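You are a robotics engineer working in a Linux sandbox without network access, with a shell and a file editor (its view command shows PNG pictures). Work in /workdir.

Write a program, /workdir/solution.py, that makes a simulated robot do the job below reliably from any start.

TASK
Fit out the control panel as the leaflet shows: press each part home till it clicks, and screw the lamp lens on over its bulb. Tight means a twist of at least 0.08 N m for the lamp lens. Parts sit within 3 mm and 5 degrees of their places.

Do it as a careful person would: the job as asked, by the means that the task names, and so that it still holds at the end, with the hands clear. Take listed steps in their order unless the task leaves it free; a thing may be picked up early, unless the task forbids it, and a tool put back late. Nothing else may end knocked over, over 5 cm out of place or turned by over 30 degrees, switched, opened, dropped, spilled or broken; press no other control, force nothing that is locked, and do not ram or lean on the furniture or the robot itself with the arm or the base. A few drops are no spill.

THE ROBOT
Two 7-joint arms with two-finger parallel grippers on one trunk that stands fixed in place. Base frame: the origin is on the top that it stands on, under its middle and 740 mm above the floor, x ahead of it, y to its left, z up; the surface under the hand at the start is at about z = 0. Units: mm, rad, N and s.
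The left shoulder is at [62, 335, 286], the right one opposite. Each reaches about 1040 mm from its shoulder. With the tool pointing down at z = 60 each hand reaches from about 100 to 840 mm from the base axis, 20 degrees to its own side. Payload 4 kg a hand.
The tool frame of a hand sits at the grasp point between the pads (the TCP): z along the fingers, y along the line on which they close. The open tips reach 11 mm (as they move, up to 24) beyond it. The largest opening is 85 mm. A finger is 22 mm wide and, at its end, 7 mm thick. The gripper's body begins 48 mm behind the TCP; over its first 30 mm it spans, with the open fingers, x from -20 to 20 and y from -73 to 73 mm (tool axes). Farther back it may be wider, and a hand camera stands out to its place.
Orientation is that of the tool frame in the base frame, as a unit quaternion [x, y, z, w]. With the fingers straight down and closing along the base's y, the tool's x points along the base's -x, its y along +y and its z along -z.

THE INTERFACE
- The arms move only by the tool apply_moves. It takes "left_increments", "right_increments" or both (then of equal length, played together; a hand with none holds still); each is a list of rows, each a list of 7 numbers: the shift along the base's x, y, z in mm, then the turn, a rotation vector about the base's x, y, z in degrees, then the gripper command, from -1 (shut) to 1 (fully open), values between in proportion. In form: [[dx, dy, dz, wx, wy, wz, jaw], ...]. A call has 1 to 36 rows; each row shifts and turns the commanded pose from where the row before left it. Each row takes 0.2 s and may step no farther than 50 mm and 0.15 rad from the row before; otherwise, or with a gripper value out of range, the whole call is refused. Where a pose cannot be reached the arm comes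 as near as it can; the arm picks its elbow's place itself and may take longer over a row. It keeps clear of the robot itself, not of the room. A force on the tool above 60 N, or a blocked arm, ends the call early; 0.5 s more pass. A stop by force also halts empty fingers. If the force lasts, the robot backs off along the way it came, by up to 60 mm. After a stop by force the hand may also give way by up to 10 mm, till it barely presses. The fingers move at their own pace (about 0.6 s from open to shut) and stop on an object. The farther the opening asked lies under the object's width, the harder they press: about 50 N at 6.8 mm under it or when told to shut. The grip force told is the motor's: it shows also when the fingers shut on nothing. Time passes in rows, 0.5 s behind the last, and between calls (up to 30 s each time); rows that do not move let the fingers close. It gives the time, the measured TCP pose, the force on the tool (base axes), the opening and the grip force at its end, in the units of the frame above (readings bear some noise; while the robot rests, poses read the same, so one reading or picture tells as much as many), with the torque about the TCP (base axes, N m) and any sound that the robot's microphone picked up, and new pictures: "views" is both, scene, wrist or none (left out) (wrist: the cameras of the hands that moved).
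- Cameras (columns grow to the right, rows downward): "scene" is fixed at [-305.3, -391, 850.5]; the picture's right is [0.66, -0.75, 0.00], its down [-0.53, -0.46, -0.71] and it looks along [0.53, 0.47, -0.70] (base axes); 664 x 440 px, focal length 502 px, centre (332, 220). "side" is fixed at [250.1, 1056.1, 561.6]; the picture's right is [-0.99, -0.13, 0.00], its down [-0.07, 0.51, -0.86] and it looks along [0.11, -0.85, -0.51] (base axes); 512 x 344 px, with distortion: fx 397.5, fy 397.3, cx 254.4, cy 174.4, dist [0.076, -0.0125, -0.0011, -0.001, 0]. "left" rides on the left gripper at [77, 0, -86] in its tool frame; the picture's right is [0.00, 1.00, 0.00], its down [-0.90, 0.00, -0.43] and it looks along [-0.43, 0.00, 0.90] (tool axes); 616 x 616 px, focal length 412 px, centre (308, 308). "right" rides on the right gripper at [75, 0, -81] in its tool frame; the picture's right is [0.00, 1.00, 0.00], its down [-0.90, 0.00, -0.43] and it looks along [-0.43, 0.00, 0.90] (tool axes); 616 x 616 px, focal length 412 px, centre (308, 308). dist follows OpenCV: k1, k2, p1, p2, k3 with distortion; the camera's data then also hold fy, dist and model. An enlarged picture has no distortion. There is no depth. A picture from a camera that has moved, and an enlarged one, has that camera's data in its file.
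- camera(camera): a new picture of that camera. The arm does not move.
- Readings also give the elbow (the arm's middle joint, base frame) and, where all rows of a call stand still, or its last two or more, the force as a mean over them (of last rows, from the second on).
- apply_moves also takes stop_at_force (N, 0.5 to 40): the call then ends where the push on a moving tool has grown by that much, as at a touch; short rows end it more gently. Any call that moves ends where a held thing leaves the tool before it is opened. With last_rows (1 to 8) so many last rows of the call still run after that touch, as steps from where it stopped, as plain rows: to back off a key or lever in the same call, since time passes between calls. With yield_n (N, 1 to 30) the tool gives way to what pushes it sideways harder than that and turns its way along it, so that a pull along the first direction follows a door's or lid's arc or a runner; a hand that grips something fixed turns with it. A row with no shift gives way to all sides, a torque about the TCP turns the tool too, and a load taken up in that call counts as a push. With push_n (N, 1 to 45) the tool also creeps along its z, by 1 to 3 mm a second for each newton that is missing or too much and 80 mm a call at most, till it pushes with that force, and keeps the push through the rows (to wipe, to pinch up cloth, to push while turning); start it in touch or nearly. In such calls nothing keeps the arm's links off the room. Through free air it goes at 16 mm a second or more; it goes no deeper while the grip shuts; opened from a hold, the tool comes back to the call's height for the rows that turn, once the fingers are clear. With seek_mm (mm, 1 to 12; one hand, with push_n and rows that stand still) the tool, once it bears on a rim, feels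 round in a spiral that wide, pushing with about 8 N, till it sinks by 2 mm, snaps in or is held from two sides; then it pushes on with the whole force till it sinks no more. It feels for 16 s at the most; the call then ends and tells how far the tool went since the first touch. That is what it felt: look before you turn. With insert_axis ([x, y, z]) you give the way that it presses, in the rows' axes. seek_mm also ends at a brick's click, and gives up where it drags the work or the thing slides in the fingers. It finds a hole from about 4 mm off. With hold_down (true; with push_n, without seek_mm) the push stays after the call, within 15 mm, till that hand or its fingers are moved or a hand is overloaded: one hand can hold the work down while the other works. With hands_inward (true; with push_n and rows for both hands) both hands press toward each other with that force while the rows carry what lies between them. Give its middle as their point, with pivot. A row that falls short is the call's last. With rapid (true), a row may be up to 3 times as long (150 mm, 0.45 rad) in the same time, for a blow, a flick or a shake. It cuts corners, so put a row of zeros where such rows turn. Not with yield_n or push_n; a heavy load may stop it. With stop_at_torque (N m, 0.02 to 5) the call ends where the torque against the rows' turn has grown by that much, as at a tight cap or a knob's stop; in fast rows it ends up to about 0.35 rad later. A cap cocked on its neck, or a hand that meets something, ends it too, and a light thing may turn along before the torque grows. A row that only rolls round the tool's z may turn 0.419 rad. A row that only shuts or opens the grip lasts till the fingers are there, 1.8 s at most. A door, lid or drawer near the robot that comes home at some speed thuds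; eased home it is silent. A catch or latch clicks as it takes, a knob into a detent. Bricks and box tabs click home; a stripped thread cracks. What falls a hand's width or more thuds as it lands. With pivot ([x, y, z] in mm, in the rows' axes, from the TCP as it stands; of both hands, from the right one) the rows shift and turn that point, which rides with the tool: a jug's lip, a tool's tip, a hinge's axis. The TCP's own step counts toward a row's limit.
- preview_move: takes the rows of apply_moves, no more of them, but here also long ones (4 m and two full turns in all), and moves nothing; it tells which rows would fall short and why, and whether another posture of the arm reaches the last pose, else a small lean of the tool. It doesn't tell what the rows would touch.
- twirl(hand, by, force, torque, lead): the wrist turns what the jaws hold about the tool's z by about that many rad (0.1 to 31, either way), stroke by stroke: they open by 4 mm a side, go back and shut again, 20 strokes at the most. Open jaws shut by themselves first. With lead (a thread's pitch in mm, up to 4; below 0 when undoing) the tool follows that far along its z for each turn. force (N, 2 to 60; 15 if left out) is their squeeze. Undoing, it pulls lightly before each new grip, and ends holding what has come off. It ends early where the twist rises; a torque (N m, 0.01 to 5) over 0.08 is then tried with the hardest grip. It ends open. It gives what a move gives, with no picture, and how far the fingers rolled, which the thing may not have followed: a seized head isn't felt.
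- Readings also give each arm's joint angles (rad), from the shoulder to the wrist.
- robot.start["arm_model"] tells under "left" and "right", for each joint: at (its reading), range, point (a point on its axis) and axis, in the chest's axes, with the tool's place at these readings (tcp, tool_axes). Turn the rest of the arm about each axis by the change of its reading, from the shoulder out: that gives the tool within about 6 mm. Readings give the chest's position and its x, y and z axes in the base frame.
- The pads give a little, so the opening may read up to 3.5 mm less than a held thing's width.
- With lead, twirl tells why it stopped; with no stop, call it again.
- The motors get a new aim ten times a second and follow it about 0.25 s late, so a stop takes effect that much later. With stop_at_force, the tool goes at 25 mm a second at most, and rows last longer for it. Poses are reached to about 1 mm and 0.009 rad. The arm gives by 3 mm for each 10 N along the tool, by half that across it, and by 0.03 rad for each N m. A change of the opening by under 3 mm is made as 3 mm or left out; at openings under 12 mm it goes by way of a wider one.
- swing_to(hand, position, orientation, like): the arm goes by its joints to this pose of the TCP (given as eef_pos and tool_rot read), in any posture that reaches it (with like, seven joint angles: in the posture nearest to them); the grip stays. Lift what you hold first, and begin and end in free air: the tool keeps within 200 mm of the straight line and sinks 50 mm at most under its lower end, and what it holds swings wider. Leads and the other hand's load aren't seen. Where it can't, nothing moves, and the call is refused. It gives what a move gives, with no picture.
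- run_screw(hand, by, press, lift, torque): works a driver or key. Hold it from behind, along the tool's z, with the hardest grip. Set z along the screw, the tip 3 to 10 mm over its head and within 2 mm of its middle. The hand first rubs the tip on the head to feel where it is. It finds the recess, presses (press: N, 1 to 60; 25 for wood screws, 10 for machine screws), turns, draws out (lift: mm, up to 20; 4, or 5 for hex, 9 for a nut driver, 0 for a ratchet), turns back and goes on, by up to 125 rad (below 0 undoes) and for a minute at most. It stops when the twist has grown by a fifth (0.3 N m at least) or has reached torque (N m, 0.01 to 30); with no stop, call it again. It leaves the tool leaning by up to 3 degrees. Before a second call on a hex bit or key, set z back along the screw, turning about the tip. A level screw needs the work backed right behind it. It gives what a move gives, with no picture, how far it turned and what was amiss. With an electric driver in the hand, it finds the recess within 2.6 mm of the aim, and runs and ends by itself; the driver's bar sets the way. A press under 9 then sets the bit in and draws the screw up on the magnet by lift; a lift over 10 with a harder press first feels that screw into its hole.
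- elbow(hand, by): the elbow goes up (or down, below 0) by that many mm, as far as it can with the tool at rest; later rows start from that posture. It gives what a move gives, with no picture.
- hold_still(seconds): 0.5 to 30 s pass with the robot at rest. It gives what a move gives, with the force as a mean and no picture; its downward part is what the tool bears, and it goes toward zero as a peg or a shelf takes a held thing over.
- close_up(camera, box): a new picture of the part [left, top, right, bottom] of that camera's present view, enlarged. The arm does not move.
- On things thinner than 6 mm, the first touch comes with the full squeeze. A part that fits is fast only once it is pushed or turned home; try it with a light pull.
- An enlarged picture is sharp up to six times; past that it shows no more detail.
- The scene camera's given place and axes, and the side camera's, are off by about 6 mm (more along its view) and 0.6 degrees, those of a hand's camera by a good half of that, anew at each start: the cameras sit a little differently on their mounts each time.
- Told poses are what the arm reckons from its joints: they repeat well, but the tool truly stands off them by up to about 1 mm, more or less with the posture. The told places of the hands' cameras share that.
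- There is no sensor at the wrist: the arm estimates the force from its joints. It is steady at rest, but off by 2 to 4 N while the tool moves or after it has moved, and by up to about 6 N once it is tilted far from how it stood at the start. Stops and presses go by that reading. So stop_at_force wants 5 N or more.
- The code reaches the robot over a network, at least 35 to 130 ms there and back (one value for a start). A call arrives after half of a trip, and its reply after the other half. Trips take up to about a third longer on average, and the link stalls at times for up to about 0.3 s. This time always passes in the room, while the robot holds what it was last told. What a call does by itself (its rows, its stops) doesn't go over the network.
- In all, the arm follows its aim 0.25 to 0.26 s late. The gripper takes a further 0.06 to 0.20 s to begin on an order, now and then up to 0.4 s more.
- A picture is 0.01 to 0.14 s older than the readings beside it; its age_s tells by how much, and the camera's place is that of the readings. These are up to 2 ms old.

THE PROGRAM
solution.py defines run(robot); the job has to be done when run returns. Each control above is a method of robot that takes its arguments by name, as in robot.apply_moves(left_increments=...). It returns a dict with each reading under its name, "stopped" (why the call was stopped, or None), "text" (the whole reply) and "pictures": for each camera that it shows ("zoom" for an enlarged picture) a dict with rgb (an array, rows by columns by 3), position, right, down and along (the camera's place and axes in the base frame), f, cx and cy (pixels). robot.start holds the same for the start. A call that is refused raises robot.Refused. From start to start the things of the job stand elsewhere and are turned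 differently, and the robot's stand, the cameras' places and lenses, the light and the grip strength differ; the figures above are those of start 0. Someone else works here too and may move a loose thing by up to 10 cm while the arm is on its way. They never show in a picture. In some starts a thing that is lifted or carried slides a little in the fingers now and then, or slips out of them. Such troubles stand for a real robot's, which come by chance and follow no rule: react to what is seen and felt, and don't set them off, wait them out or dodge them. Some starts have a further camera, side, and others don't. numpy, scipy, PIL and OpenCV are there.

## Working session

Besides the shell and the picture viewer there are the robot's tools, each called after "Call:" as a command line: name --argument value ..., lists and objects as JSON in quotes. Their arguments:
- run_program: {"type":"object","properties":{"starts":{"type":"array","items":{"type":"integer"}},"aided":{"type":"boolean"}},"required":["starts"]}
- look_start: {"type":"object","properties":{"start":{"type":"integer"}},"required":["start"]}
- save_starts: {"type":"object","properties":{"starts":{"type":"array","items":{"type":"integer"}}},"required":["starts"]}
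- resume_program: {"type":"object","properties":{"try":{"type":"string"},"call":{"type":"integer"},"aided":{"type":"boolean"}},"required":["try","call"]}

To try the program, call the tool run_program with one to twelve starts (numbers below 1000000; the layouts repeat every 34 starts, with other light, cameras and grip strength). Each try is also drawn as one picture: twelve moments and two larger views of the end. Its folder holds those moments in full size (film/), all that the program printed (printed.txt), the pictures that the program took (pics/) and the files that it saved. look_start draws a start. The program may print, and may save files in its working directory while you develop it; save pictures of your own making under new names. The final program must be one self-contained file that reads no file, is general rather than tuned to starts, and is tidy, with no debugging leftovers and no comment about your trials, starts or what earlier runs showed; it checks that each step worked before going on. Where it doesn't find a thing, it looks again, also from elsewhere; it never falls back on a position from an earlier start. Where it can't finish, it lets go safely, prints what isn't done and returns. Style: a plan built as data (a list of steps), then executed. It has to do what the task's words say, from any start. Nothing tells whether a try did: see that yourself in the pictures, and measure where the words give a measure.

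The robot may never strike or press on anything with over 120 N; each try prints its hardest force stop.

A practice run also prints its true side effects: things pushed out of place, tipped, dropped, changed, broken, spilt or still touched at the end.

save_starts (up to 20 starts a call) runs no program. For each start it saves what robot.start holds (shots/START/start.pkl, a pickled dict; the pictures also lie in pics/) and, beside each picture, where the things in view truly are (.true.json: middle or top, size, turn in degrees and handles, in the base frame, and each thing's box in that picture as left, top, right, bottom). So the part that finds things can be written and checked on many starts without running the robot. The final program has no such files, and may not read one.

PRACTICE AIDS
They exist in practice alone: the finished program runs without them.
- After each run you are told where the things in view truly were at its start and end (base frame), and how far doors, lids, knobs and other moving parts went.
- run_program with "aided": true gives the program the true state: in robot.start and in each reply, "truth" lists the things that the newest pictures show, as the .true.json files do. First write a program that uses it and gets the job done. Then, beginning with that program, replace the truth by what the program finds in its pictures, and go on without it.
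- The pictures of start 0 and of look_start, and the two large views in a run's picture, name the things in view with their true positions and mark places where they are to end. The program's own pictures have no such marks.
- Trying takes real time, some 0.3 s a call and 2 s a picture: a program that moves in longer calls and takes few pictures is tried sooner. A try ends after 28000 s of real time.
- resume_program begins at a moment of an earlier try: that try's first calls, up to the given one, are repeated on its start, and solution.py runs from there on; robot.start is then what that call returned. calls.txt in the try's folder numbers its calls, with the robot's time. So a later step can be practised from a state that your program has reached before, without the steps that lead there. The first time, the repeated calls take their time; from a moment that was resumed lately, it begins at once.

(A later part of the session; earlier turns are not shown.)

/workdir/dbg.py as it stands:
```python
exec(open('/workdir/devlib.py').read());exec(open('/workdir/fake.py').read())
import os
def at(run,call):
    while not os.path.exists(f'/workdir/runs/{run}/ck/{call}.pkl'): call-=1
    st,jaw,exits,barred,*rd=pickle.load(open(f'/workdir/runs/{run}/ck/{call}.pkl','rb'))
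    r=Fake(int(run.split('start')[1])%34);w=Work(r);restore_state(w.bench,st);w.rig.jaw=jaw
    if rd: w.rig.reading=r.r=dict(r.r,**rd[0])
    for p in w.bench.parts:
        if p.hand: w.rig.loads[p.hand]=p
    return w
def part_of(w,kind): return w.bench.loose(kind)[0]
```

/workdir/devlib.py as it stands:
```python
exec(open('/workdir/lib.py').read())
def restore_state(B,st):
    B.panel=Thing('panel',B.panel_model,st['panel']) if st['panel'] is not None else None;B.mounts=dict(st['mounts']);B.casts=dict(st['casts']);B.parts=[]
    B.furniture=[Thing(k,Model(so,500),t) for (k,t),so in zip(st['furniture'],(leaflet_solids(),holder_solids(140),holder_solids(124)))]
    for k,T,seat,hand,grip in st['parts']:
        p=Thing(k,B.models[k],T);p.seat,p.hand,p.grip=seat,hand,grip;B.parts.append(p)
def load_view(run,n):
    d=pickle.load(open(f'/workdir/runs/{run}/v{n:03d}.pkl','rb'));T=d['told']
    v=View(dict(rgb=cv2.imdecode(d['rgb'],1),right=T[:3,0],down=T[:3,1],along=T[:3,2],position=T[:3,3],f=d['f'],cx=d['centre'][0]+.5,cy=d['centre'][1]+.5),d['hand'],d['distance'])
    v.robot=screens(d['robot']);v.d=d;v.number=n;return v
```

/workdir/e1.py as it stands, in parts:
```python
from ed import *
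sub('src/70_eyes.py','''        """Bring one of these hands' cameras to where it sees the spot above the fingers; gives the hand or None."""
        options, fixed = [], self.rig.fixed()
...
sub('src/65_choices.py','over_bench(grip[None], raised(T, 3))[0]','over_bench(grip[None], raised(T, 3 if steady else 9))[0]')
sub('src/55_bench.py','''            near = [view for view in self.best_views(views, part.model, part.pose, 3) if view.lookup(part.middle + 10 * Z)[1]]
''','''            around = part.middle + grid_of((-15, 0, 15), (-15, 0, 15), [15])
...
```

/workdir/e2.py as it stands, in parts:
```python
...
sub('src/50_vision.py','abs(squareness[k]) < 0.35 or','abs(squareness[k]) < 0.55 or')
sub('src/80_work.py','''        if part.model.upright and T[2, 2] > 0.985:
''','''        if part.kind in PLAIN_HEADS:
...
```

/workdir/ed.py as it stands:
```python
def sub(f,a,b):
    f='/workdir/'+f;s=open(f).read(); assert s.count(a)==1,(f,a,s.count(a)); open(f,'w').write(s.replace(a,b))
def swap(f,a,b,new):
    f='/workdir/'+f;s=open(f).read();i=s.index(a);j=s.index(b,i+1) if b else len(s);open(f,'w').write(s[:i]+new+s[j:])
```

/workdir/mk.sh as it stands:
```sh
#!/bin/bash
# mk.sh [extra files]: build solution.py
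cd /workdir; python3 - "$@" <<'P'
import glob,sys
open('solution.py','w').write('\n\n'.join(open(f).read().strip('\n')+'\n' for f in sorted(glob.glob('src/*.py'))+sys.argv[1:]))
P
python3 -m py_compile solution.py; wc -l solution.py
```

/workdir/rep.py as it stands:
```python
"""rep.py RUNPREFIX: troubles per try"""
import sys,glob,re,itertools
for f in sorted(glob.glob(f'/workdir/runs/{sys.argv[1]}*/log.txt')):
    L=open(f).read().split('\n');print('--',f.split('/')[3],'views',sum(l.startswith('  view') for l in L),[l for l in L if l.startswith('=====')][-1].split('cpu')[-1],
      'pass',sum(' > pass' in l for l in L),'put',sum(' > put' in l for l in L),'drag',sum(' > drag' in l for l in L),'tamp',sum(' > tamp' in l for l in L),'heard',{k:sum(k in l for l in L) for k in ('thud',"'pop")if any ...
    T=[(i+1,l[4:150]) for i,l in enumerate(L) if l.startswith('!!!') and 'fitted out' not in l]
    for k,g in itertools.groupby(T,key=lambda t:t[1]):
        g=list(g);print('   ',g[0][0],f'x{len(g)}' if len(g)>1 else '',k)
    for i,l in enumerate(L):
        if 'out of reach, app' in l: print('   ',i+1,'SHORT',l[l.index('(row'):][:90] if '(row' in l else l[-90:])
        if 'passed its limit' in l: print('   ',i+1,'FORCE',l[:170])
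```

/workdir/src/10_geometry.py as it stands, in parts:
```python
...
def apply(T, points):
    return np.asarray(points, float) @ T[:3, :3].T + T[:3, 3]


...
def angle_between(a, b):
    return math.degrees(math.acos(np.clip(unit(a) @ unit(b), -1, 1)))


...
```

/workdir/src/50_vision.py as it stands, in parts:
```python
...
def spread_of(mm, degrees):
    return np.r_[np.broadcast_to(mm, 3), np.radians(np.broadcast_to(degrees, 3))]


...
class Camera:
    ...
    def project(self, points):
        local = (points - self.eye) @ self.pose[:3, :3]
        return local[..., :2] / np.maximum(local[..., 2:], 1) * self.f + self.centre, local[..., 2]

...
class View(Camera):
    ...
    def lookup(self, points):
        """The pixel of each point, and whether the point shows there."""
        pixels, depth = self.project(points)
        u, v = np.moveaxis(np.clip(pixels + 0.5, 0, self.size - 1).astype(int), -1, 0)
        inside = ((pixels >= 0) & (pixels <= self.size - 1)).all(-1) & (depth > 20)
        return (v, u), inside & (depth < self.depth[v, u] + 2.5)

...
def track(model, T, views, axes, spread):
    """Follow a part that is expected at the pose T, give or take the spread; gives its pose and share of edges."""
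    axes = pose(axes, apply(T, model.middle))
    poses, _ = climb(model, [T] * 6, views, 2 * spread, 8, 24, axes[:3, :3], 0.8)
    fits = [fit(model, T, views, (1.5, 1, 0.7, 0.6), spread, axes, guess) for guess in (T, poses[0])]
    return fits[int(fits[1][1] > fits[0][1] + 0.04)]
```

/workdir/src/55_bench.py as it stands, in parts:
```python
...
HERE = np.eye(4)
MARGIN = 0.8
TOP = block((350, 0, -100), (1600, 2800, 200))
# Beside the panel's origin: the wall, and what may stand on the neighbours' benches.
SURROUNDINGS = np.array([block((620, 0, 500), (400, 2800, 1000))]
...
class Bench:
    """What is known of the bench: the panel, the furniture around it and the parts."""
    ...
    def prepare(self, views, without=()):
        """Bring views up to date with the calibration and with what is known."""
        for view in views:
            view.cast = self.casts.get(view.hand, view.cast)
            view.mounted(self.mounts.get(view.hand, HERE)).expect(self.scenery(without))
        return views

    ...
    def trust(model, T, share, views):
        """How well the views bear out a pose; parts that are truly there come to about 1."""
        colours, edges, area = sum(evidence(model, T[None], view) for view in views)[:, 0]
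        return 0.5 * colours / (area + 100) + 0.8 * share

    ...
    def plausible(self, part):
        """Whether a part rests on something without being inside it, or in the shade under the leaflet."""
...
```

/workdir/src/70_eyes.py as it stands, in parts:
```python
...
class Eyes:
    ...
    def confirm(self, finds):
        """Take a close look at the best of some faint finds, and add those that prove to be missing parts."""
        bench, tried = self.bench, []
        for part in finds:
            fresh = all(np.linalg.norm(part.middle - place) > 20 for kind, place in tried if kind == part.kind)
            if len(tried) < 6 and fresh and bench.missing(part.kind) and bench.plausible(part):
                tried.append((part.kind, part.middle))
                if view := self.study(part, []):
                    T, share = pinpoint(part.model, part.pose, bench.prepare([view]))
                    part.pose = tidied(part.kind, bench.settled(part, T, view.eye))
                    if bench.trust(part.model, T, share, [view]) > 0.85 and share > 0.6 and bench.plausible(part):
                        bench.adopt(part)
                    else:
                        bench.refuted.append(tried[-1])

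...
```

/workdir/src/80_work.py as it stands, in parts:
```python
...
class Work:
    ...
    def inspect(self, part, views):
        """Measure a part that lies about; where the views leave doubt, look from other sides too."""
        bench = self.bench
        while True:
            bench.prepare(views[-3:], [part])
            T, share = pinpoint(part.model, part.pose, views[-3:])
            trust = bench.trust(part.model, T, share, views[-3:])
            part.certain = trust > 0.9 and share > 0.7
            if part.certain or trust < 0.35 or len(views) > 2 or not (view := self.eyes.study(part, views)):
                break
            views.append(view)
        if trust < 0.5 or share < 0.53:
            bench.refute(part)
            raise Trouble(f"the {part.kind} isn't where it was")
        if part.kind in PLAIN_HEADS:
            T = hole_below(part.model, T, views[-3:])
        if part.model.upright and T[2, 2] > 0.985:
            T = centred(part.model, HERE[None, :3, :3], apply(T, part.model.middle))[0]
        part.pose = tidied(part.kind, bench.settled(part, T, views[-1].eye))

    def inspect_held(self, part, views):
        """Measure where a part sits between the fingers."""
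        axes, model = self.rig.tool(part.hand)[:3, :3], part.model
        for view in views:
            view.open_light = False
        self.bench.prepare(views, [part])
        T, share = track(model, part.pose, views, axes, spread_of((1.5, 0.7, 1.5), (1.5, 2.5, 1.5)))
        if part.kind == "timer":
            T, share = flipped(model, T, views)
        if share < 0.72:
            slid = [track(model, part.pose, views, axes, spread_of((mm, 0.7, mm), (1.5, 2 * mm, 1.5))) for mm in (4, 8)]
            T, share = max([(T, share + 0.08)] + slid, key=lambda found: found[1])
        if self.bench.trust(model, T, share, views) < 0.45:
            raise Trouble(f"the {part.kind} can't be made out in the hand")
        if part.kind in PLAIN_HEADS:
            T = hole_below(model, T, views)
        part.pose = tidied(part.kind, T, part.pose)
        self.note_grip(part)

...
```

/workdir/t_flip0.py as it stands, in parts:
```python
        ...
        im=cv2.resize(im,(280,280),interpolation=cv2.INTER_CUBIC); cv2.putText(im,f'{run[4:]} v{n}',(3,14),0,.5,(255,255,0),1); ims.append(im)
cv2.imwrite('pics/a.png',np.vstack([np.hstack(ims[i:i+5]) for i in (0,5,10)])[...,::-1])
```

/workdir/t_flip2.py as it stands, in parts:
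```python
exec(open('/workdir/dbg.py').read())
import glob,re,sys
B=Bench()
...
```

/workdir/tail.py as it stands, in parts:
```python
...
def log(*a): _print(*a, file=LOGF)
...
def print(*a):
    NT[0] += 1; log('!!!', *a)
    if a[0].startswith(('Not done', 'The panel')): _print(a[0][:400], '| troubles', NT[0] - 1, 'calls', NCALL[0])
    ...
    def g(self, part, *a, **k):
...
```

```bash
cd /workdir; python3 rep.py 025 | cut -c1-220; grep -n "=====\|find_parts\|confirm\|LOSE" runs/025_start103/log.txt | cut -c1-200
```

```text
-- 025_start102 views 71  146 call 577 pass 11 put 0 drag 0 tamp 0 heard {}
    181 x2 press in fuse 1 of 3: the fuse has shifted in the fingers
-- 025_start103 views 226  352 call 1134 pass 11 put 1 drag 1 tamp 0 heard {}
    283  press in link plug 2 of 2: the right hand closed to 0 mm, not on the link plug as planned
    512  press in the timer: the timer has shifted in the fingers
    636  press in relay 3 of 3: the relay has shifted in the fingers
    827  press in the bulb: no bulb is to be seen
-- 025_start104 views 73  144 call 600 pass 11 put 1 drag 0 tamp 0 heard {}
    260  press in fuse 3 of 3: the fuse won't go into its seat
-- 025_start105 views 74  162 call 617 pass 14 put 3 drag 0 tamp 0 heard {}
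-- 025_start106 views 73  143 call 592 pass 11 put 0 drag 0 tamp 0 heard {}
    115  press in link plug 2 of 2: the right hand closed to 0 mm, not on the link plug as planned
-- 025_start107 views 94  192 call 677 pass 10 put 1 drag 0 tamp 0 heard {}
    75  press in link plug 1 of 2: the relay has left the left hand
-- 025_start108 views 69  148 call 597 pass 10 put 2 drag 0 tamp 0 heard {}
-- 025_start33 views 74  146 call 571 pass 11 put 0 drag 0 tamp 0 heard {}
    151  press in fuse 1 of 3: the fuse isn't where it was
1:===== survey the bench cpu 8 call 0
54:  find_parts v1-18 43s red button [ 284. -578.   13.] 1.53; lens [422. 167.  15.] 1.40; link plug [486. 203.   7.] 1.37; green button [ 456. -445.    8.] 1.34; link plug [135. 142.   7.] 1.27; rela
57:  confirm [(0.74, 0.93)] []
73:  find_parts v20-25 8s  MISSING ['bulb'] FAINT [('bulb', 291.0, 3.0, 10.0), ('bulb', 325.0, -108.0, 11.0), ('bulb', 293.0, -106.0, 11.0)]
106:  find_parts v26-36 7s  MISSING ['bulb'] FAINT [('bulb', 291.0, -56.0, 13.0), ('bulb', 292.0, 4.0, 13.0)]
146:  find_parts v37-54 10s  MISSING ['bulb'] FAINT [('bulb', 292.0, -56.0, 12.0)]
186:  find_parts v55-70 9s  MISSING ['bulb'] FAINT [('bulb', 300.0, -109.0, 12.0)]
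229:  find_parts v71-88 9s  MISSING ['bulb'] FAINT [('bulb', 680.0, -79.0, 11.0), ('bulb', 660.0, -64.0, 24.0)]
230:===== press in link plug 1 of 2 cpu 158 call 309
271:===== press in link plug 2 of 2 cpu 164 call 345
281:  LOSE link plug [136. 142.   8.]
295:  find_parts v94-96 5s link plug [184. 225.   6.] 1.28 MISSING ['bulb'] FAINT [('bulb', 313.0, -232.0, 31.0)]
299:  confirm [(0.42, 0.58)] []
344:===== press in fuse 1 of 3 cpu 181 call 412
390:===== press in fuse 2 of 3 cpu 187 call 452
433:===== press in fuse 3 of 3 cpu 192 call 490
477:===== press in the timer cpu 199 call 529
527:===== press in relay 1 of 3 cpu 212 call 573
571:===== press in relay 2 of 3 cpu 217 call 612
601:===== press in relay 3 of 3 cpu 220 call 638
652:===== press in the bulb cpu 224 call 683
669:  find_parts v130-135 6s  MISSING ['bulb'] FAINT []
702:  find_parts v136-146 6s  MISSING ['bulb'] FAINT [('bulb', 315.0, 0.0, 16.0)]
743:  find_parts v147-164 10s  MISSING ['bulb'] FAINT []
783:  find_parts v165-180 7s  MISSING ['bulb'] FAINT []
826:  find_parts v181-198 13s  MISSING ['bulb'] FAINT []
841:  find_parts v199-204 6s bulb [ 324. -259.   16.] 0.62 MISSING [] FAINT []
932:===== screw on the lens cpu 334 call 1024
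978:===== press in the green button cpu 340 call 1065
1004:===== press in the black button cpu 343 call 1087
1033:===== press in the red button cpu 349 call 1112
1059:===== take the hands clear cpu 352 call 1134
```

```bash
cd /workdir && sed -n 54,57p runs/025_start103/log.txt | cut -c400-900; sed -n 55,57p runs/025_start103/log.txt | cut -c1-200; sed -n 841,932p runs/025_start103/log.txt | grep -v "^  \[" | cut -c1-170; cat > t_b1.py <<'E'
exec(open('/workdir/dbg.py').read())
run='025_start103'; w=at(run,309); B=w.bench; P=np.array([322,-255,15.])
ims=[]
for n in list(range(1,37))+list(range(199,207)):
    v=load_view(run,n); B.prepare([v])
    if not v.lookup(P+5*Z)[1]: continue
    uv,d=v.sharp.project(P); r=30*v.sharp.f/d
    M=np.array([[100/r,0,100-uv[0]*100/r],[0,100/r,100-uv[1]*100/r]]); im=cv2.warpAffine(v.sharp.rgb,M,(200,200),flags=cv2.INTER_CUBIC)
    cv2.putText(im,f'v{n} {d:.0f}',(3,14),0,.5,(255,0,0),1); ims.append(im)
while len(ims)%7: ims.append(ims[0]*0)
cv2.imwrite('pics/a.png',np.vstack([np.hstack(ims[i:i+7]) for i in range(0,len(ims),7)])[...,::-1])
E
python3 t_b1.py
```

```text
.] 1.07; black button [ 297. -314.    9.] 0.97 MISSING ['bulb'] FAINT [('bulb', 292.0, 8.0, 10.0), ('bulb', 323.0, -259.0, 16.0), ('bulb', 294.0, 4.0, 13.0), ('bulb', 294.0, -113.0, 10.0)]



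  [71 178s] swing right   -> [ 355.6 -257.   154.8] F[ 2. -1.  1.] w85.1/0  
  view 19 right [ 323. -259.   16.]
  confirm [(0.74, 0.93)] []
  find_parts v199-204 6s bulb [ 324. -259.   16.] 0.62 MISSING [] FAINT []
 > pick_up bulb [ 324. -259.   16.] None
  view 205 right [ 324. -259.   16.]
  view 206 right [ 324. -259.   16.]
  view 207 right [ 324. -259.   16.]
  inspect bulb v[205, 206, 207] trust 0.73 share 0.94 moved [ 0.1  0.  -0.6] turned 1.6 TRUTH off [-0.1 -0.1 -0.1] tilt 89/90 
 > make_room bulb [ 324. -259.   15.] None
 > drag bulb [ 324. -259.   15.] None
 > pick_up bulb [ 314. -259.   15.] None
  view 208 right [ 314. -259.   15.]
  view 209 right [ 314. -259.   15.]
  view 210 right [ 314. -259.   15.]
  inspect bulb v[208, 209, 210] trust 0.68 share 0.89 moved [-4.6 -6.6 -0.1] turned 0.9 TRUTH off [-0.2  0.3 -0.2] tilt 90/90 
  view 211 right [ 310. -266.   15.]
  inspect bulb v[209, 210, 211] trust 0.70 share 0.93 moved [0.1 0.1 0.4] turned 0.2 TRUTH off [-0.2  0.7 -0.1] tilt 89/90 
  grasp bulb right w14 merit 0.32 fits False slant 14 None
 > pass_over bulb [ 317. -281.   82.] right
 > put_down bulb [ 317. -281.   82.] right
 > pick_up bulb [519. 121.   7.] None
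  view 212 right [519. 121.   7.]
  inspect bulb v[212] trust 1.14 share 0.91 moved [-1.6  0.6  1.6] turned 1.0 TRUTH off [-1.1  0.2  0. ] tilt 89/90 
  grasp bulb right w9 merit 0.23 fits False slant 1 None
 > pass_over bulb [519. 120.  78.] right
  view 213 right [400. 181. 116.]
  view 214 left [400. 181. 116.]
  inspect_held bulb v[213, 214] trust 1.11 share 0.91 moved [0.3 0.  0.5] turned 1.4 TRUTH off [0.1 0.3 1. ] tilt 46/46 
  grasp bulb left w14 merit 0.45 fits True slant 46 None
  view 215 left [243.   2.  53.]
  inspect_held bulb v[215] trust 1.00 share 0.85 moved [-0.2  0.1 -0.1] turned 0.4 TRUTH off [-0.5  0.8  0.2] tilt 1/1 
  aim bulb shift [ 0.4  0.1 -0.5] tool [243.4   2.   64.6] slant 0
===== screw on the lens cpu 334 call 1024
```

View /workdir/pics/a.png

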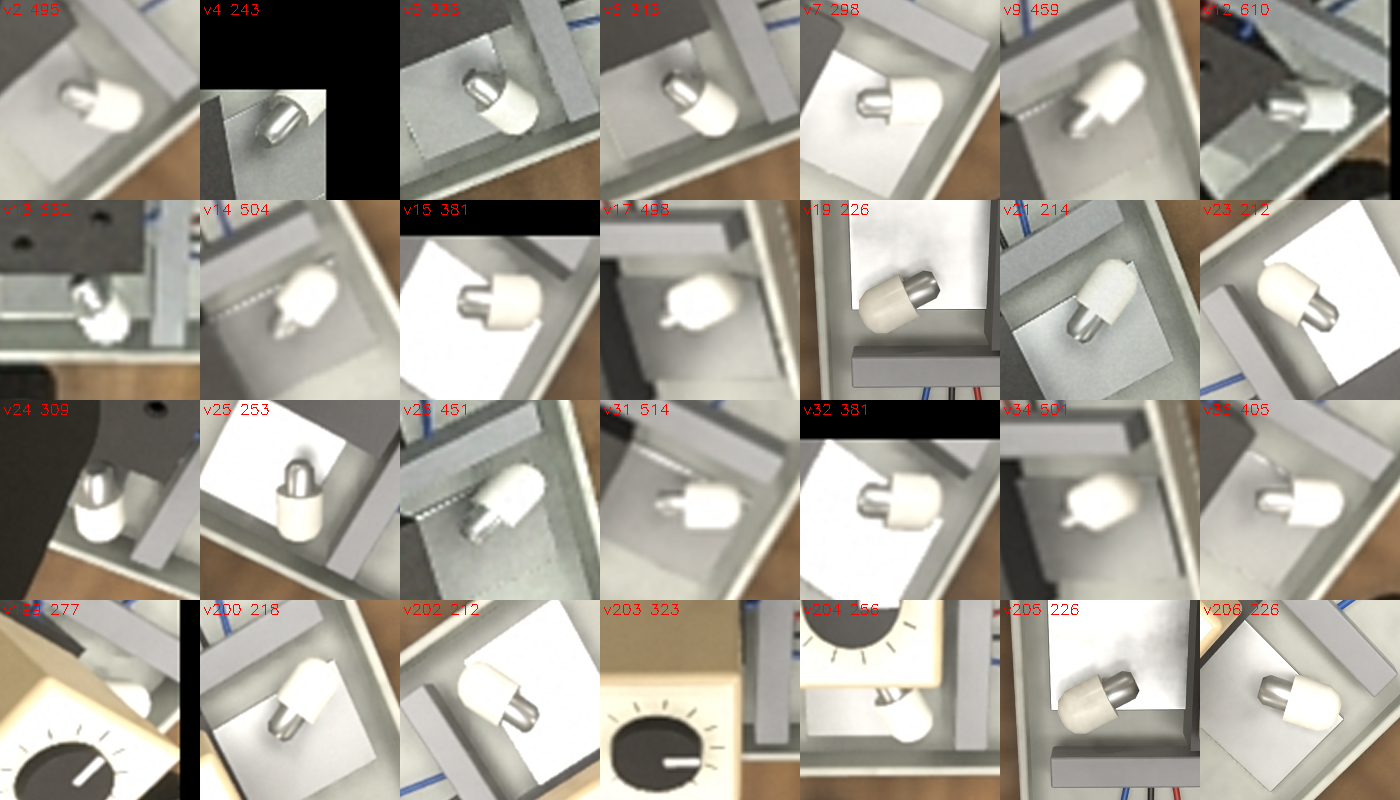

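```bash
cd /workdir && grep -h "  confirm" runs/02*/log.txt | cut -c1-160 | sort | uniq -c | sort -k1nr | head -50; python3 - <<'E'
import glob,re,numpy as np
G=[];Bd=[]
for f in glob.glob('/workdir/runs/0[12]*/log.txt'):
    if int(f.split('/')[3][:3])<19: continue
    for l in open(f):
        m=re.match(r'  inspect (.*?) v\[(.*?)\] trust (\S+) share (\S+).*?(TRUTH off \[(.*?)\])? tilt',l) or re.match(r'  inspect (.*?) v\[(.*?)\] trust (\S+) share (\S+)()()',l)
        if not m: continue
        off=np.linalg.norm(list(map(float,m[6].split()))) if m[6] else 99
        (G if off<8 else Bd).append((float(m[3]),float(m[4]),m[1],f.split('/')[3],round(off),'RAISED' in l))
print(len(G),sorted(G,key=lambda g:g[0]+g[1])[:14]);print(len(Bd),sorted(Bd,key=lambda g:-g[0]-g[1])[:16])
E
```

```text
      3   confirm [(0.0, 0.0)] []
      2   confirm [(-1.04, 0.0)] []
      1   confirm [(-0.19, 0.61)] []
      1   confirm [(-0.51, 0.47)] []
      1   confirm [(-0.7, 0.4), (-0.65, 0.39)] []
      1   confirm [(-0.88, 0.0), (-0.98, 0.0), (-0.27, 0.0), (0.0, 0.0)] []
      1   confirm [(-1.01, 0.0)] []
      1   confirm [(-1.07, 0.0)] []
      1   confirm [(0.0, 0.0), (0.0, 0.0)] []
      1   confirm [(0.14, 0.67), (-0.96, 0.0)] []
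      1   confirm [(0.38, 0.14)] []
      1   confirm [(0.38, 0.48)] []
      1   confirm [(0.42, 0.58)] []
      1   confirm [(0.46, 0.75)] []
      1   confirm [(0.47, 0.79)] []
      1   confirm [(0.5, 0.62)] []
      1   confirm [(0.53, 0.7)] []
      1   confirm [(0.54, 0.85)] []
      1   confirm [(0.54, 0.87)] []
      1   confirm [(0.58, 0.73)] []
      1   confirm [(0.58, 0.89)] []
      1   confirm [(0.74, 0.93)] []
      1   confirm [(0.85, 0.88)] []
      1   confirm [(0.89, 0.79), (0.25, 0.31)] []
      1   confirm [(0.95, 0.85)] [('timer', 147.0, -447.0, 22.0)]
      1   confirm [(1.09, 0.88)] [('black button', 582.0, 418.0, 8.0)]
      1   confirm [(1.18, 0.9)] [('bulb', 104.0, -172.0, 7.0)]
1049 [(0.65, 0.82, 'timer', '022_start32', 1, False), (0.67, 0.85, 'timer', '022_start32', 0, False), (0.68, 0.89, 'bulb', '025_start103', 0, False), (0.8, 0.8, 'timer', '021_start24', 1, False), (0.78, 0.82, 'timer', '021_start24', 3, False), (0.7, 0.93, 'bulb', '025_start103', 1, False), (0.74, 0.91, 'bulb', '019_start7', 1, False), (0.73, 0.94, 'bulb', '025_start103', 0, False), (0.87, 0.83, 'black button', '024_start14', 2, False), (0.78, 0.92, 'bulb', '019_start7', 1, False), (0.94, 0.78, 'black button', '024_start2', 2, False), (1.01, 0.72, 'red button', '020_start14', 1, False), (0.95, 0.79, 'black button', '024_start27', 1, False), (0.9, 0.84, 'black button', '024_start2', 1, False)]
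16 [(1.26, 0.89, 'red button', '023_start2', 99, False), (1.01, 0.8, 'bulb', '022_start28', 13, False), (0.68, 0.84, 'black button', '024_start9', 907, False), (0.85, 0.64, 'black button', '024_start9', 1003, False), (0.34, 0.86, 'black button', '023_start4', 377, True), (0.11, 0.45, 'fuse', '025_start33', 98, True), (-0.23, 0.4, 'black button', '024_start27', 272, True), (0.0, 0.0, 'black button', '024_start9', 898, True), (-0.03, 0.0, 'black button', '023_start2', 1330, True), (-0.16, 0.11, 'lens', '019_start3', 86, True), (-0.32, 0.05, 'lens', '020_start13', 91, True), (-0.79, 0.03, 'bulb', '022_start28', 49, True), (-1.07, 0.04, 'fuse', '021_start18', 65, True), (-1.08, 0.03, 'fuse', '021_start21', 62, True), (-1.05, 0.0, 'fuse', '021_start20', 70, True), (-1.06, 0.0, 'fuse', '021_start24', 91, True)]
```

```bash
cd /workdir && grep -B1 "  confirm \[(0\.[4-9]" runs/02*/log.txt | cut -c6-120 | grep -v '^$' | paste - - | cut -c1-200; grep -n "inspect black" runs/024_start9/log.txt | tail -4 | cut -c1-200
```

```text
021_start25/log.txt-  view 19 right [ 146. -447.   22.]	021_start25/log.txt:  confirm [(0.95, 0.85)] [('timer', 147.0, -447.0, 22.0)]
023_start9/log.txt-  view 50 right [ 260. -210.   14.]	023_start9/log.txt:  confirm [(0.89, 0.79), (0.25, 0.31)] []
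023_start9/log.txt-  view 80 left [519. 320.  16.]	023_start9/log.txt:  confirm [(0.58, 0.89)] []
023_start9/log.txt-  view 152 left [520. 318.  12.]	023_start9/log.txt:  confirm [(0.54, 0.85)] []
023_start9/log.txt-  view 226 left [519. 310.   8.]	023_start9/log.txt:  confirm [(0.53, 0.7)] []
023_start9/log.txt-  view 315 left [520. 318.  13.]	023_start9/log.txt:  confirm [(0.54, 0.87)] []
024_start9/log.txt-  view 86 left [521. 314.  10.]	024_start9/log.txt:  confirm [(0.58, 0.73)] []
024_start9/log.txt-  view 159 left [523. 320.  13.]	024_start9/log.txt:  confirm [(0.5, 0.62)] []
024_start9/log.txt-  view 251 left [522. 314.  11.]	024_start9/log.txt:  confirm [(0.46, 0.75)] []
024_start9/log.txt-  view 298 right [ 388. -155.   16.]	024_start9/log.txt:  confirm [(0.47, 0.79)] []
024_start9/log.txt-  view 305 left [536.  11.  51.]	024_start9/log.txt:  confirm [(0.85, 0.88)] []
025_start103/log.txt-  view 19 right [ 323. -259.   16.]	025_start103/log.txt:  confirm [(0.74, 0.93)] []
025_start103/log.txt-  view 97 right [ 313. -232.   31.]	025_start103/log.txt:  confirm [(0.42, 0.58)] []
245:  inspect black button v[45] trust 1.02 share 0.94 moved [-0.3 -0.1 -0.4] turned 0.4 TRUTH off [-0.1 -0.3  0.1] tilt 0/0 
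794:  inspect black button v[206] trust 0.00 share 0.00 moved [ -7.3  11.1 -25.8] turned 83.0 TRUTH off [-357.3 -314.4  762. ] tilt 91/180 RAISED
813:  inspect black button v[210, 211, 212] trust 0.68 share 0.84 moved [  7.5   5.  -27.8] turned 53.3 TRUTH off [-149.2 -524.6  724.4] tilt 65/180 
1033:  inspect black button v[293, 294, 295] trust 0.85 share 0.64 moved [ 11.8 -11.5 -13.6] turned 7.7 TRUTH off [-124.5 -633.7  767.8] tilt 34/180 
```

```bash
cd /workdir && cat > e3.py <<'E'
from ed import *
sub('src/70_eyes.py','if bench.trust(part.model, T, share, [view]) > 0.85 and share > 0.6 and bench.plausible(part):','if bench.trust(part.model, T, share, [view]) + share > PROOF and bench.plausible(part):')
sub('src/55_bench.py','''MARGIN = 0.8
''','''MARGIN = 0.8
PROOF = 1.52
''')
sub('src/80_work.py','''            part.certain = trust > 0.9 and share > 0.7
            if part.certain or trust < 0.35 or''','''            part.certain = trust + share > PROOF
            if trust > 0.9 and share > 0.7 or trust < 0.35 or''')
E
python3 e3.py; sed -n 168,200p runs/025_start102/log.txt | grep -v "^  view" | cut -c1-190; sed -n 250,272p runs/025_start104/log.txt | grep -v "^  view"| cut -c1-230
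```

```text
  [167 338s] apply right d[ -0.1  32.2 -30.9] n9 jaw27 {'stop_at_force': 9} -> [ 394.8 -113.8  137.3] F[-2. -2.  2.] w26.7/0  
  [168 339s] apply right d[0. 0. 0.] n1 jaw0  -> [ 394.8 -113.9  137.3] F[-3. -2.  2.] w18.1/61  
  grasp fuse right w18 merit 0.70 fits True slant 47 None
  [169 340s] apply left d[0. 0. 0.] n1 jaw63  -> [399.6 -75.4 115.6] F[-0. -2. -2.] w62.9/0  
  [170 342s] apply left d[ 0.  10.6 10.6] n3 jaw63 {'stop_at_force': 25} -> [399.9 -64.8 125.6] F[-0. -3. -1.] w62.9/0  
  [171 342s] apply left d[-0.1 39.1 39.5] n2 jaw63  -> [399.5 -25.9 165.9] F[-1. -1. -0.] w62.9/0  
  [172 347s] apply left d[-69.5 585.9 174.1] n16 jaw63  -> [330.3 560.3 339.9] F[-1.  1. -0.] w62.9/0  
  [173 352s] swing right   -> [407.9 110.4 250. ] F[ 1. -1.  2.] w18.1/61  
  [174 355s] swing right   -> [382.  305.4 138.2] F[-0. -2.  2.] w18.1/61  
  [175 356s] apply right d[ -0.3  -0.4 -48.3] n2 jaw0  -> [381.  304.8  90.1] F[-2. -4.  2.] w18.1/60  
  inspect_held fuse v[30] trust 1.06 share 0.75 moved [ 1.6 -0.1 -4.3] turned 5.6 TRUTH off [-0.5 -0.4  2.3] tilt 5/1 
  aim fuse shift [ 0.3 -0.3 -0.3] tool [377.5 305.5  70.5] slant 21
!!! press in fuse 1 of 3: the fuse has shifted in the fingers
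  [179 361s] apply right d[ 0.  0. 15.] n3 jaw0 {'stop_at_force': 25} -> [381.4 304.5 105.2] F[ 0. -4.  2.] w18.1/61  
  [180 363s] apply right d[-0.6 -0.1 32.7] n1 jaw0  -> [380.8 304.4 136. ] F[-3. -4.  2.] w18.1/61  
  [181 365s] swing right   -> [377.5 306.3 141.5] F[-2. -3.  1.] w18.1/61  
  [182 366s] apply right d[ -0.4  -0.5 -48.2] n2 jaw0  -> [376.8 304.9  93.7] F[-0. -4.  4.] w18.1/61  
  inspect_held fuse v[31] trust 1.12 share 0.82 moved [ 0.4 -0.1 -2.9] turned 6.4 TRUTH off [-0.  -0.  -0.5] tilt 6/6 
  aim fuse shift [ 0.4 -0.2 -0.1] tool [380.8 305.8  74.6] slant 14
!!! press in fuse 1 of 3: the fuse has shifted in the fingers
  [186 372s] apply right d[ 0.  0. 15.] n3 jaw0 {'stop_at_force': 25} -> [377.2 305.2 108.2] F[-1. -4.  4.] w18.1/61  
  [187 373s] apply right d[-0.2 -0.1 33.1] n1 jaw0  -> [377.3 304.8 140.1] F[-1. -5.  2.] w18.1/60  
  [188 375s] apply right d[3.2 1.2 5.1] n1 jaw0  -> [380.4 306.1 145.8] F[-1. -3.  3.] w18.1/60  
  [189 376s] apply right d[  0.1  -0.1 -48.6] n2 jaw0  -> [380.1 306.   97.3] F[-3. -3.  2.] w18.1/60  
  inspect_held fuse v[32] trust 1.09 share 0.78 moved [-0.  -0.1  0. ] turned 0.2 TRUTH off [ 0.5  0.  -0.4] tilt 0/1 
  aim fuse shift [ 0.3 -0.3 -0.2] tool [380.8 305.8  74.5] slant 15
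  [192 378s] apply right d[ 1.  -0.3 -8.1] n1 jaw0  -> [381.  305.7  89.2] F[-0. -1.  1.] w18.1/61  
  [193 381s] apply right d[ -0.2   0.1 -17.7] n9 jaw0 {'stop_at_force': 10} -> [380.9 306.3  78.6] F[-2. -4.  2.] w18.1/61 stopped in row 9 (right hand): TOUCH; the commanded pose now l 
  [194 383s] apply right d[0. 0. 0.] n8 jaw0 {'push_n': 20} -> [380.8 305.9  74.1] F[ -6. -11.  20.] w18.1/61  [('heard', 'snap')]
  [195 385s] apply right d[0. 0. 0.] n8 jaw0 {'push_n': 6} -> [380.8 305.9  74.1] F[-2. -4.  6.] w18.1/60  
  inspect_held fuse v[38] trust 1.05 share 0.76 moved [ 1.3 -0.6 -2.7] turned 1.2 TRUTH off [ 2.3 -0.6  2. ] tilt 2/1 
  aim fuse shift [-0.1 -0.  -0.2] tool [387.4   1.3  66.9] slant 1
  [244 464s] apply right d[-1.4  0.6 -5.7] n1 jaw0  -> [386.3   0.4  80.7] F[-1. -1. -2.] w18.0/54  
  [245 465s] apply right d[  1.1   0.9 -16.8] n9 jaw0 {'stop_at_force': 10} -> [386.7   0.9  80.3] F[-1. -1. -2.] w18.0/54 stopped in row 4 (right hand): TOUCH; the commanded pose now l 
  [246 467s] apply right d[0. 0. 0.] n8 jaw0 {'push_n': 20} -> [386.7   1.3  80.2] F[-6. -5. 20.] w18.0/54  
  [247 469s] apply right d[0. 0. 0.] n8 jaw0 {'push_n': 6} -> [386.8   1.3  80.2] F[-3. -2.  6.] w18.0/53  
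  inspect_held fuse v[39] trust 1.09 share 0.79 moved [-1.7 -0.2 -1.8] turned 1.3 TRUTH off [-0.  -0.9  0.3] tilt 1/2 
  aim fuse shift [-0.1 -0.2 -0.1] tool [388.3   1.2  68.5] slant 1
!!! press in fuse 3 of 3: the fuse won't go into its seat
  [251 474s] apply right d[ 0.  0. 15.] n3 jaw0 {'stop_at_force': 25} -> [386.8   0.9  91.3] F[-1. -2. -2.] w18.0/54  
  [252 476s] apply right d[ 0.   0.4 43.6] n2 jaw0  -> [387.9   1.4 134.9] F[-1. -1. -2.] w18.0/54  
  [253 477s] apply right d[0.7 0.2 4.4] n1 jaw0  -> [388.2   1.4 139.5] F[-1. -1. -2.] w18.0/54  
  [254 478s] apply right d[  0.4   0.2 -48.2] n2 jaw0  -> [388.5   1.5  91.5] F[-0. -0. -1.] w18.0/54  
  inspect_held fuse v[40] trust 1.04 share 0.74 moved [-0.   0.2 -0.5] turned 0.2 TRUTH off [ 0.6 -0.7 -0.5] tilt 1/1 
  aim fuse shift [ 0.2 -0.2 -0.2] tool [388.9   1.1  69.1] slant 1
  [257 480s] apply right d[ 0.3 -0.3 -8.3] n1 jaw0  -> [389.    1.8  83.4] F[-1.  0. -2.] w18.0/53  
  [258 482s] apply right d[ -0.1  -0.7 -17.3] n9 jaw0 {'stop_at_force': 10} -> [389.2   1.7  75.2] F[ 0. -0.  1.] w18.0/54 stopped in row 8 (right hand): TOUCH; the commanded pose now l 
  [259 484s] apply right d[0. 0. 0.] n8 jaw0 {'push_n': 20} -> [388.9   1.6  69.2] F[-5. -6. 20.] w18.0/54  [('heard', 'snap')]
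  [260 487s] apply right d[0. 0. 0.] n8 jaw0 {'push_n': 6} -> [388.9   1.6  69.2] F[-2. -3.  5.] w18.0/54  
  [261 488s] apply right d[0. 0. 0.] n1 jaw28  -> [388.9   1.5  69.2] F[-0. -2.  1.] w27.5/0  
```

```bash
cd /workdir && cat > t_slide.py <<'E'
exec(open('/workdir/dbg.py').read())
import glob,re
NAME={'porcelain fuse':'fuse','link plug':'link plug','blue relay':'relay','brake timer':'timer','pilot bulb':'bulb','lamp lens':'lens','green button head':'green button','black button head':'black button','red button head':'red button'}
B=Bench(); tot=0
for d in sorted(glob.glob('runs/02[0125]_*')):
    run=d[5:]
    for l in open(d+'/log.txt'):
        m=re.match(r'  inspect_held (.*?) v\[(.*?)\] trust (\S+) share (\S+) moved \[(.*?)\] turned (\S+) TRUTH off \[(.*?)\]',l)
        if not m: continue
        tot+=1
        mv=np.linalg.norm(list(map(float,m[5].split()))); off=np.linalg.norm(list(map(float,m[7].split())))
        if mv<2.3 and off<2.6: continue
        ns=eval('['+m[2]+']'); vs=[load_view(run,n) for n in ns]
        restore_state(B,vs[-1].d['state']); p=[p for p in B.parts if p.hand][0]; model=p.model
        for v in vs: v.open_light=False
        B.prepare(vs,[p]); axes=vs[0].d['tools'][p.hand][:3,:3]
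        def err(T):
            c=apply(T,(model.low+model.high)/2); t=min([t for t in vs[-1].d['truth'] if NAME.get(t['name'])==p.kind],key=lambda t:np.linalg.norm(c-t['centre']))
            return f"{np.linalg.norm(c-t['centre']):.1f}/{abs(angle_between(T[:3,2],Z)-t['tilt']):.0f}"
        sp=spread_of((1.5,.7,1.5),(1.5,2.5,1.5))
        T,s=track(model,p.pose,vs,axes,sp); T2,s2=track(model,T,vs,axes,sp)
        o=[track(model,p.pose,vs,axes,spread_of((mm,.7,mm),(1.5,deg,1.5))) for mm,deg in ((4,8),(8,16),(5,1.5))]
        print(run,p.kind,ns,f'mv {mv:.1f}',f'| {s:.2f} {err(T)} | again {s2:.2f} {err(T2)} |',' | '.join(f'{s:.2f} {err(T)}' for T,s in o))
print(tot)
E
python3 t_slide.py
```

```text
020_start11 link plug [44] mv 4.1 | 0.59 3.9/1 | again 0.83 2.3/2 | 0.85 1.3/2 | 0.77 1.5/3 | 0.88 0.7/1
020_start14 link plug [38, 39] mv 4.6 | 0.83 1.3/2 | again 0.81 1.3/2 | 0.83 1.3/2 | 0.84 1.4/2 | 0.83 1.3/2
020_start14 fuse [52] mv 2.6 | 0.52 2.3/0 | again 0.68 1.1/0 | 0.72 1.3/2 | 0.72 4.8/11 | 0.68 2.0/0
020_start14 fuse [54, 55] mv 3.2 | 0.86 2.4/0 | again 0.85 2.5/0 | 0.68 0.8/1 | 0.68 0.8/1 | 0.80 2.6/2
020_start14 fuse [56] mv 5.7 | 0.71 3.1/1 | again 0.68 2.4/1 | 0.77 2.1/0 | 0.80 2.2/1 | 0.79 2.1/0
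020_start14 relay [67, 68] mv 2.6 | 0.73 0.8/0 | again 0.81 1.1/1 | 0.84 1.1/1 | 0.72 0.8/0 | 0.83 1.2/1
020_start14 lens [83] mv 0.2 | 0.83 2.7/1 | again 0.83 2.7/1 | 0.83 2.9/0 | 0.82 3.0/0 | 0.83 2.6/1
020_start17 timer [47, 48] mv 3.8 | 0.86 0.5/0 | again 0.86 0.5/0 | 0.88 0.5/1 | 0.88 0.5/1 | 0.85 0.6/0
020_start17 relay [53] mv 2.9 | 0.66 1.7/0 | again 0.67 2.3/1 | 0.73 3.3/1 | 0.73 3.4/1 | 0.75 2.1/0
020_start17 relay [59, 60] mv 2.7 | 0.97 0.9/0 | again 0.97 1.0/0 | 0.98 0.9/0 | 0.97 0.9/0 | 0.84 1.3/3
020_start9 link plug [77, 78] mv 2.5 | 0.72 1.1/0 | again 0.79 1.5/0 | 0.79 1.5/0 | 0.79 1.5/0 | 0.73 1.0/2
021_start19 fuse [63] mv 2.6 | 0.69 0.9/2 | again 0.77 0.7/1 | 0.74 0.9/4 | 0.68 2.7/13 | 0.69 1.3/1
021_start19 black button [102] mv 2.4 | 0.90 1.3/0 | again 0.91 1.1/0 | 0.91 1.1/0 | 0.91 1.1/0 | 0.91 1.1/0
021_start23 link plug [22] mv 3.2 | 0.82 1.7/2 | again 0.68 1.4/3 | 0.77 1.7/3 | 0.78 0.8/1 | 0.76 1.2/0
021_start26 relay [50] mv 3.5 | 0.66 1.3/0 | again 0.75 0.8/0 | 0.73 0.8/1 | 0.67 1.2/0 | 0.73 0.8/1
022_start25 fuse [37, 38] mv 14.2 | 0.58 3.8/4 | again 0.83 0.3/0 | 0.82 0.5/0 | 0.83 0.5/0 | 0.67 1.6/4
022_start25 relay [59] mv 3.5 | 0.68 0.9/1 | again 0.80 0.6/0 | 0.63 0.4/2 | 0.80 0.8/0 | 0.74 0.3/2
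022_start27 fuse [35] mv 2.7 | 0.76 1.6/1 | again 0.77 1.6/1 | 0.77 1.6/1 | 0.57 1.4/4 | 0.77 1.6/1
022_start27 relay [55] mv 2.7 | 0.86 0.8/1 | again 0.83 1.2/0 | 0.54 2.9/2 | 0.70 2.6/2 | 0.82 1.3/0
022_start27 black button [68] mv 2.7 | 0.74 1.5/1 | again 0.84 0.3/0 | 0.84 0.4/0 | 0.86 0.5/0 | 0.86 0.4/0
022_start29 fuse [34] mv 4.6 | 0.64 3.3/1 | again 0.65 3.0/1 | 0.78 0.9/1 | 0.78 0.9/1 | 0.78 0.9/1
022_start30 link plug [21, 22] mv 2.9 | 0.93 0.6/1 | again 0.94 0.7/1 | 0.93 0.7/1 | 0.93 0.7/1 | 0.93 0.6/1
022_start30 relay [81, 82] mv 15.9 | 0.42 12.7/6 | again 0.41 12.6/6 | 0.82 0.6/0 | 0.82 0.9/0 | 0.82 0.9/0
025_start102 fuse [30] mv 4.6 | 0.62 6.4/1 | again 0.63 5.9/0 | 0.76 2.3/4 | 0.67 4.8/1 | 0.77 0.9/1
025_start102 fuse [31] mv 2.9 | 0.68 2.3/6 | again 0.68 2.2/6 | 0.68 2.2/6 | 0.69 2.2/6 | 0.68 2.2/6
025_start102 relay [52] mv 2.3 | 0.67 0.2/0 | again 0.84 1.0/0 | 0.83 1.2/0 | 0.81 1.6/0 | 0.81 1.6/0
025_start103 fuse [103, 104] mv 4.0 | 0.80 0.4/1 | again 0.82 0.3/1 | 0.82 0.3/1 | 0.81 0.4/1 | 0.78 0.4/0
025_start103 fuse [113] mv 1.4 | 0.75 3.1/1 | again 0.76 2.7/2 | 0.77 2.7/2 | 0.77 2.6/2 | 0.75 3.0/1
025_start103 timer [117] mv 5.3 | 0.74 0.8/1 | again 0.87 0.6/0 | 0.87 0.6/0 | 0.87 0.6/0 | 0.87 0.6/0
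025_start103 relay [128] mv 6.1 | 0.62 2.4/0 | again 0.78 0.7/0 | 0.79 1.5/1 | 0.81 2.0/2 | 0.79 1.5/1
025_start103 relay [129] mv 0.4 | 0.77 2.3/0 | again 0.77 2.2/0 | 0.73 2.7/1 | 0.73 2.7/1 | 0.73 2.7/1
025_start104 fuse [30] mv 4.8 | 0.57 3.3/1 | again 0.64 2.6/1 | 0.68 1.3/0 | 0.71 2.2/2 | 0.68 1.3/0
025_start104 fuse [32, 33] mv 3.4 | 0.74 1.7/1 | again 0.75 1.7/1 | 0.75 1.7/1 | 0.75 1.7/1 | 0.76 1.7/1
025_start104 fuse [38] mv 3.1 | 0.63 2.0/1 | again 0.78 0.9/0 | 0.70 0.7/0 | 0.71 0.7/2 | 0.69 0.7/0
025_start104 fuse [39] mv 2.5 | 0.79 0.9/1 | again 0.79 1.0/1 | 0.79 0.9/1 | 0.79 0.9/1 | 0.80 0.9/1
025_start107 link plug [48, 49] mv 4.3 | 0.83 0.7/2 | again 0.83 0.6/2 | 0.82 0.6/2 | 0.85 0.4/1 | 0.85 0.5/1
025_start108 relay [50] mv 2.3 | 0.63 1.5/1 | again 0.85 0.7/0 | 0.85 1.0/0 | 0.80 1.8/2 | 0.85 0.9/0
025_start33 relay [58] mv 1.7 | 0.68 2.1/2 | again 0.67 2.2/2 | 0.76 2.6/2 | 0.79 2.9/2 | 0.77 2.8/0
767
```

```bash
cd /workdir && cat > e4.py <<'E'
from ed import *
sub('src/80_work.py','''        T, share = track(model, part.pose, views, axes, spread_of((1.5, 0.7, 1.5), (1.5, 2.5, 1.5)))
''','''        firm, *loose = (spread_of((mm, 0.7, mm), (1.5, degrees, 1.5)) for mm, degrees in ((1.5, 2.5), (5, 1.5), (4, 8), (8, 16)))
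        T, share = track(model, part.pose, views, axes, firm)
''')
sub('src/80_work.py','''        if share < 0.72:
            slid = [track(model, part.pose, views, axes, spread_of((mm, 0.7, mm), (1.5, 2 * mm, 1.5))) for mm in (4, 8)]
''','''        if share < 0.75:
            slid = [track(model, T, views, axes, firm)] + [track(model, part.pose, views, axes, spread) for spread in loose]
''')
E
python3 e4.py; ./mk.sh tail.py && timeout 500 python3 dry.py 25 runs/021_start25/ck/77.pkl 2>&1 | tail -2
```

```text
2620 solution.py
The panel is fitted out. | troubles 0 calls 419
25 sim 712 calls 419 cpu 49
```

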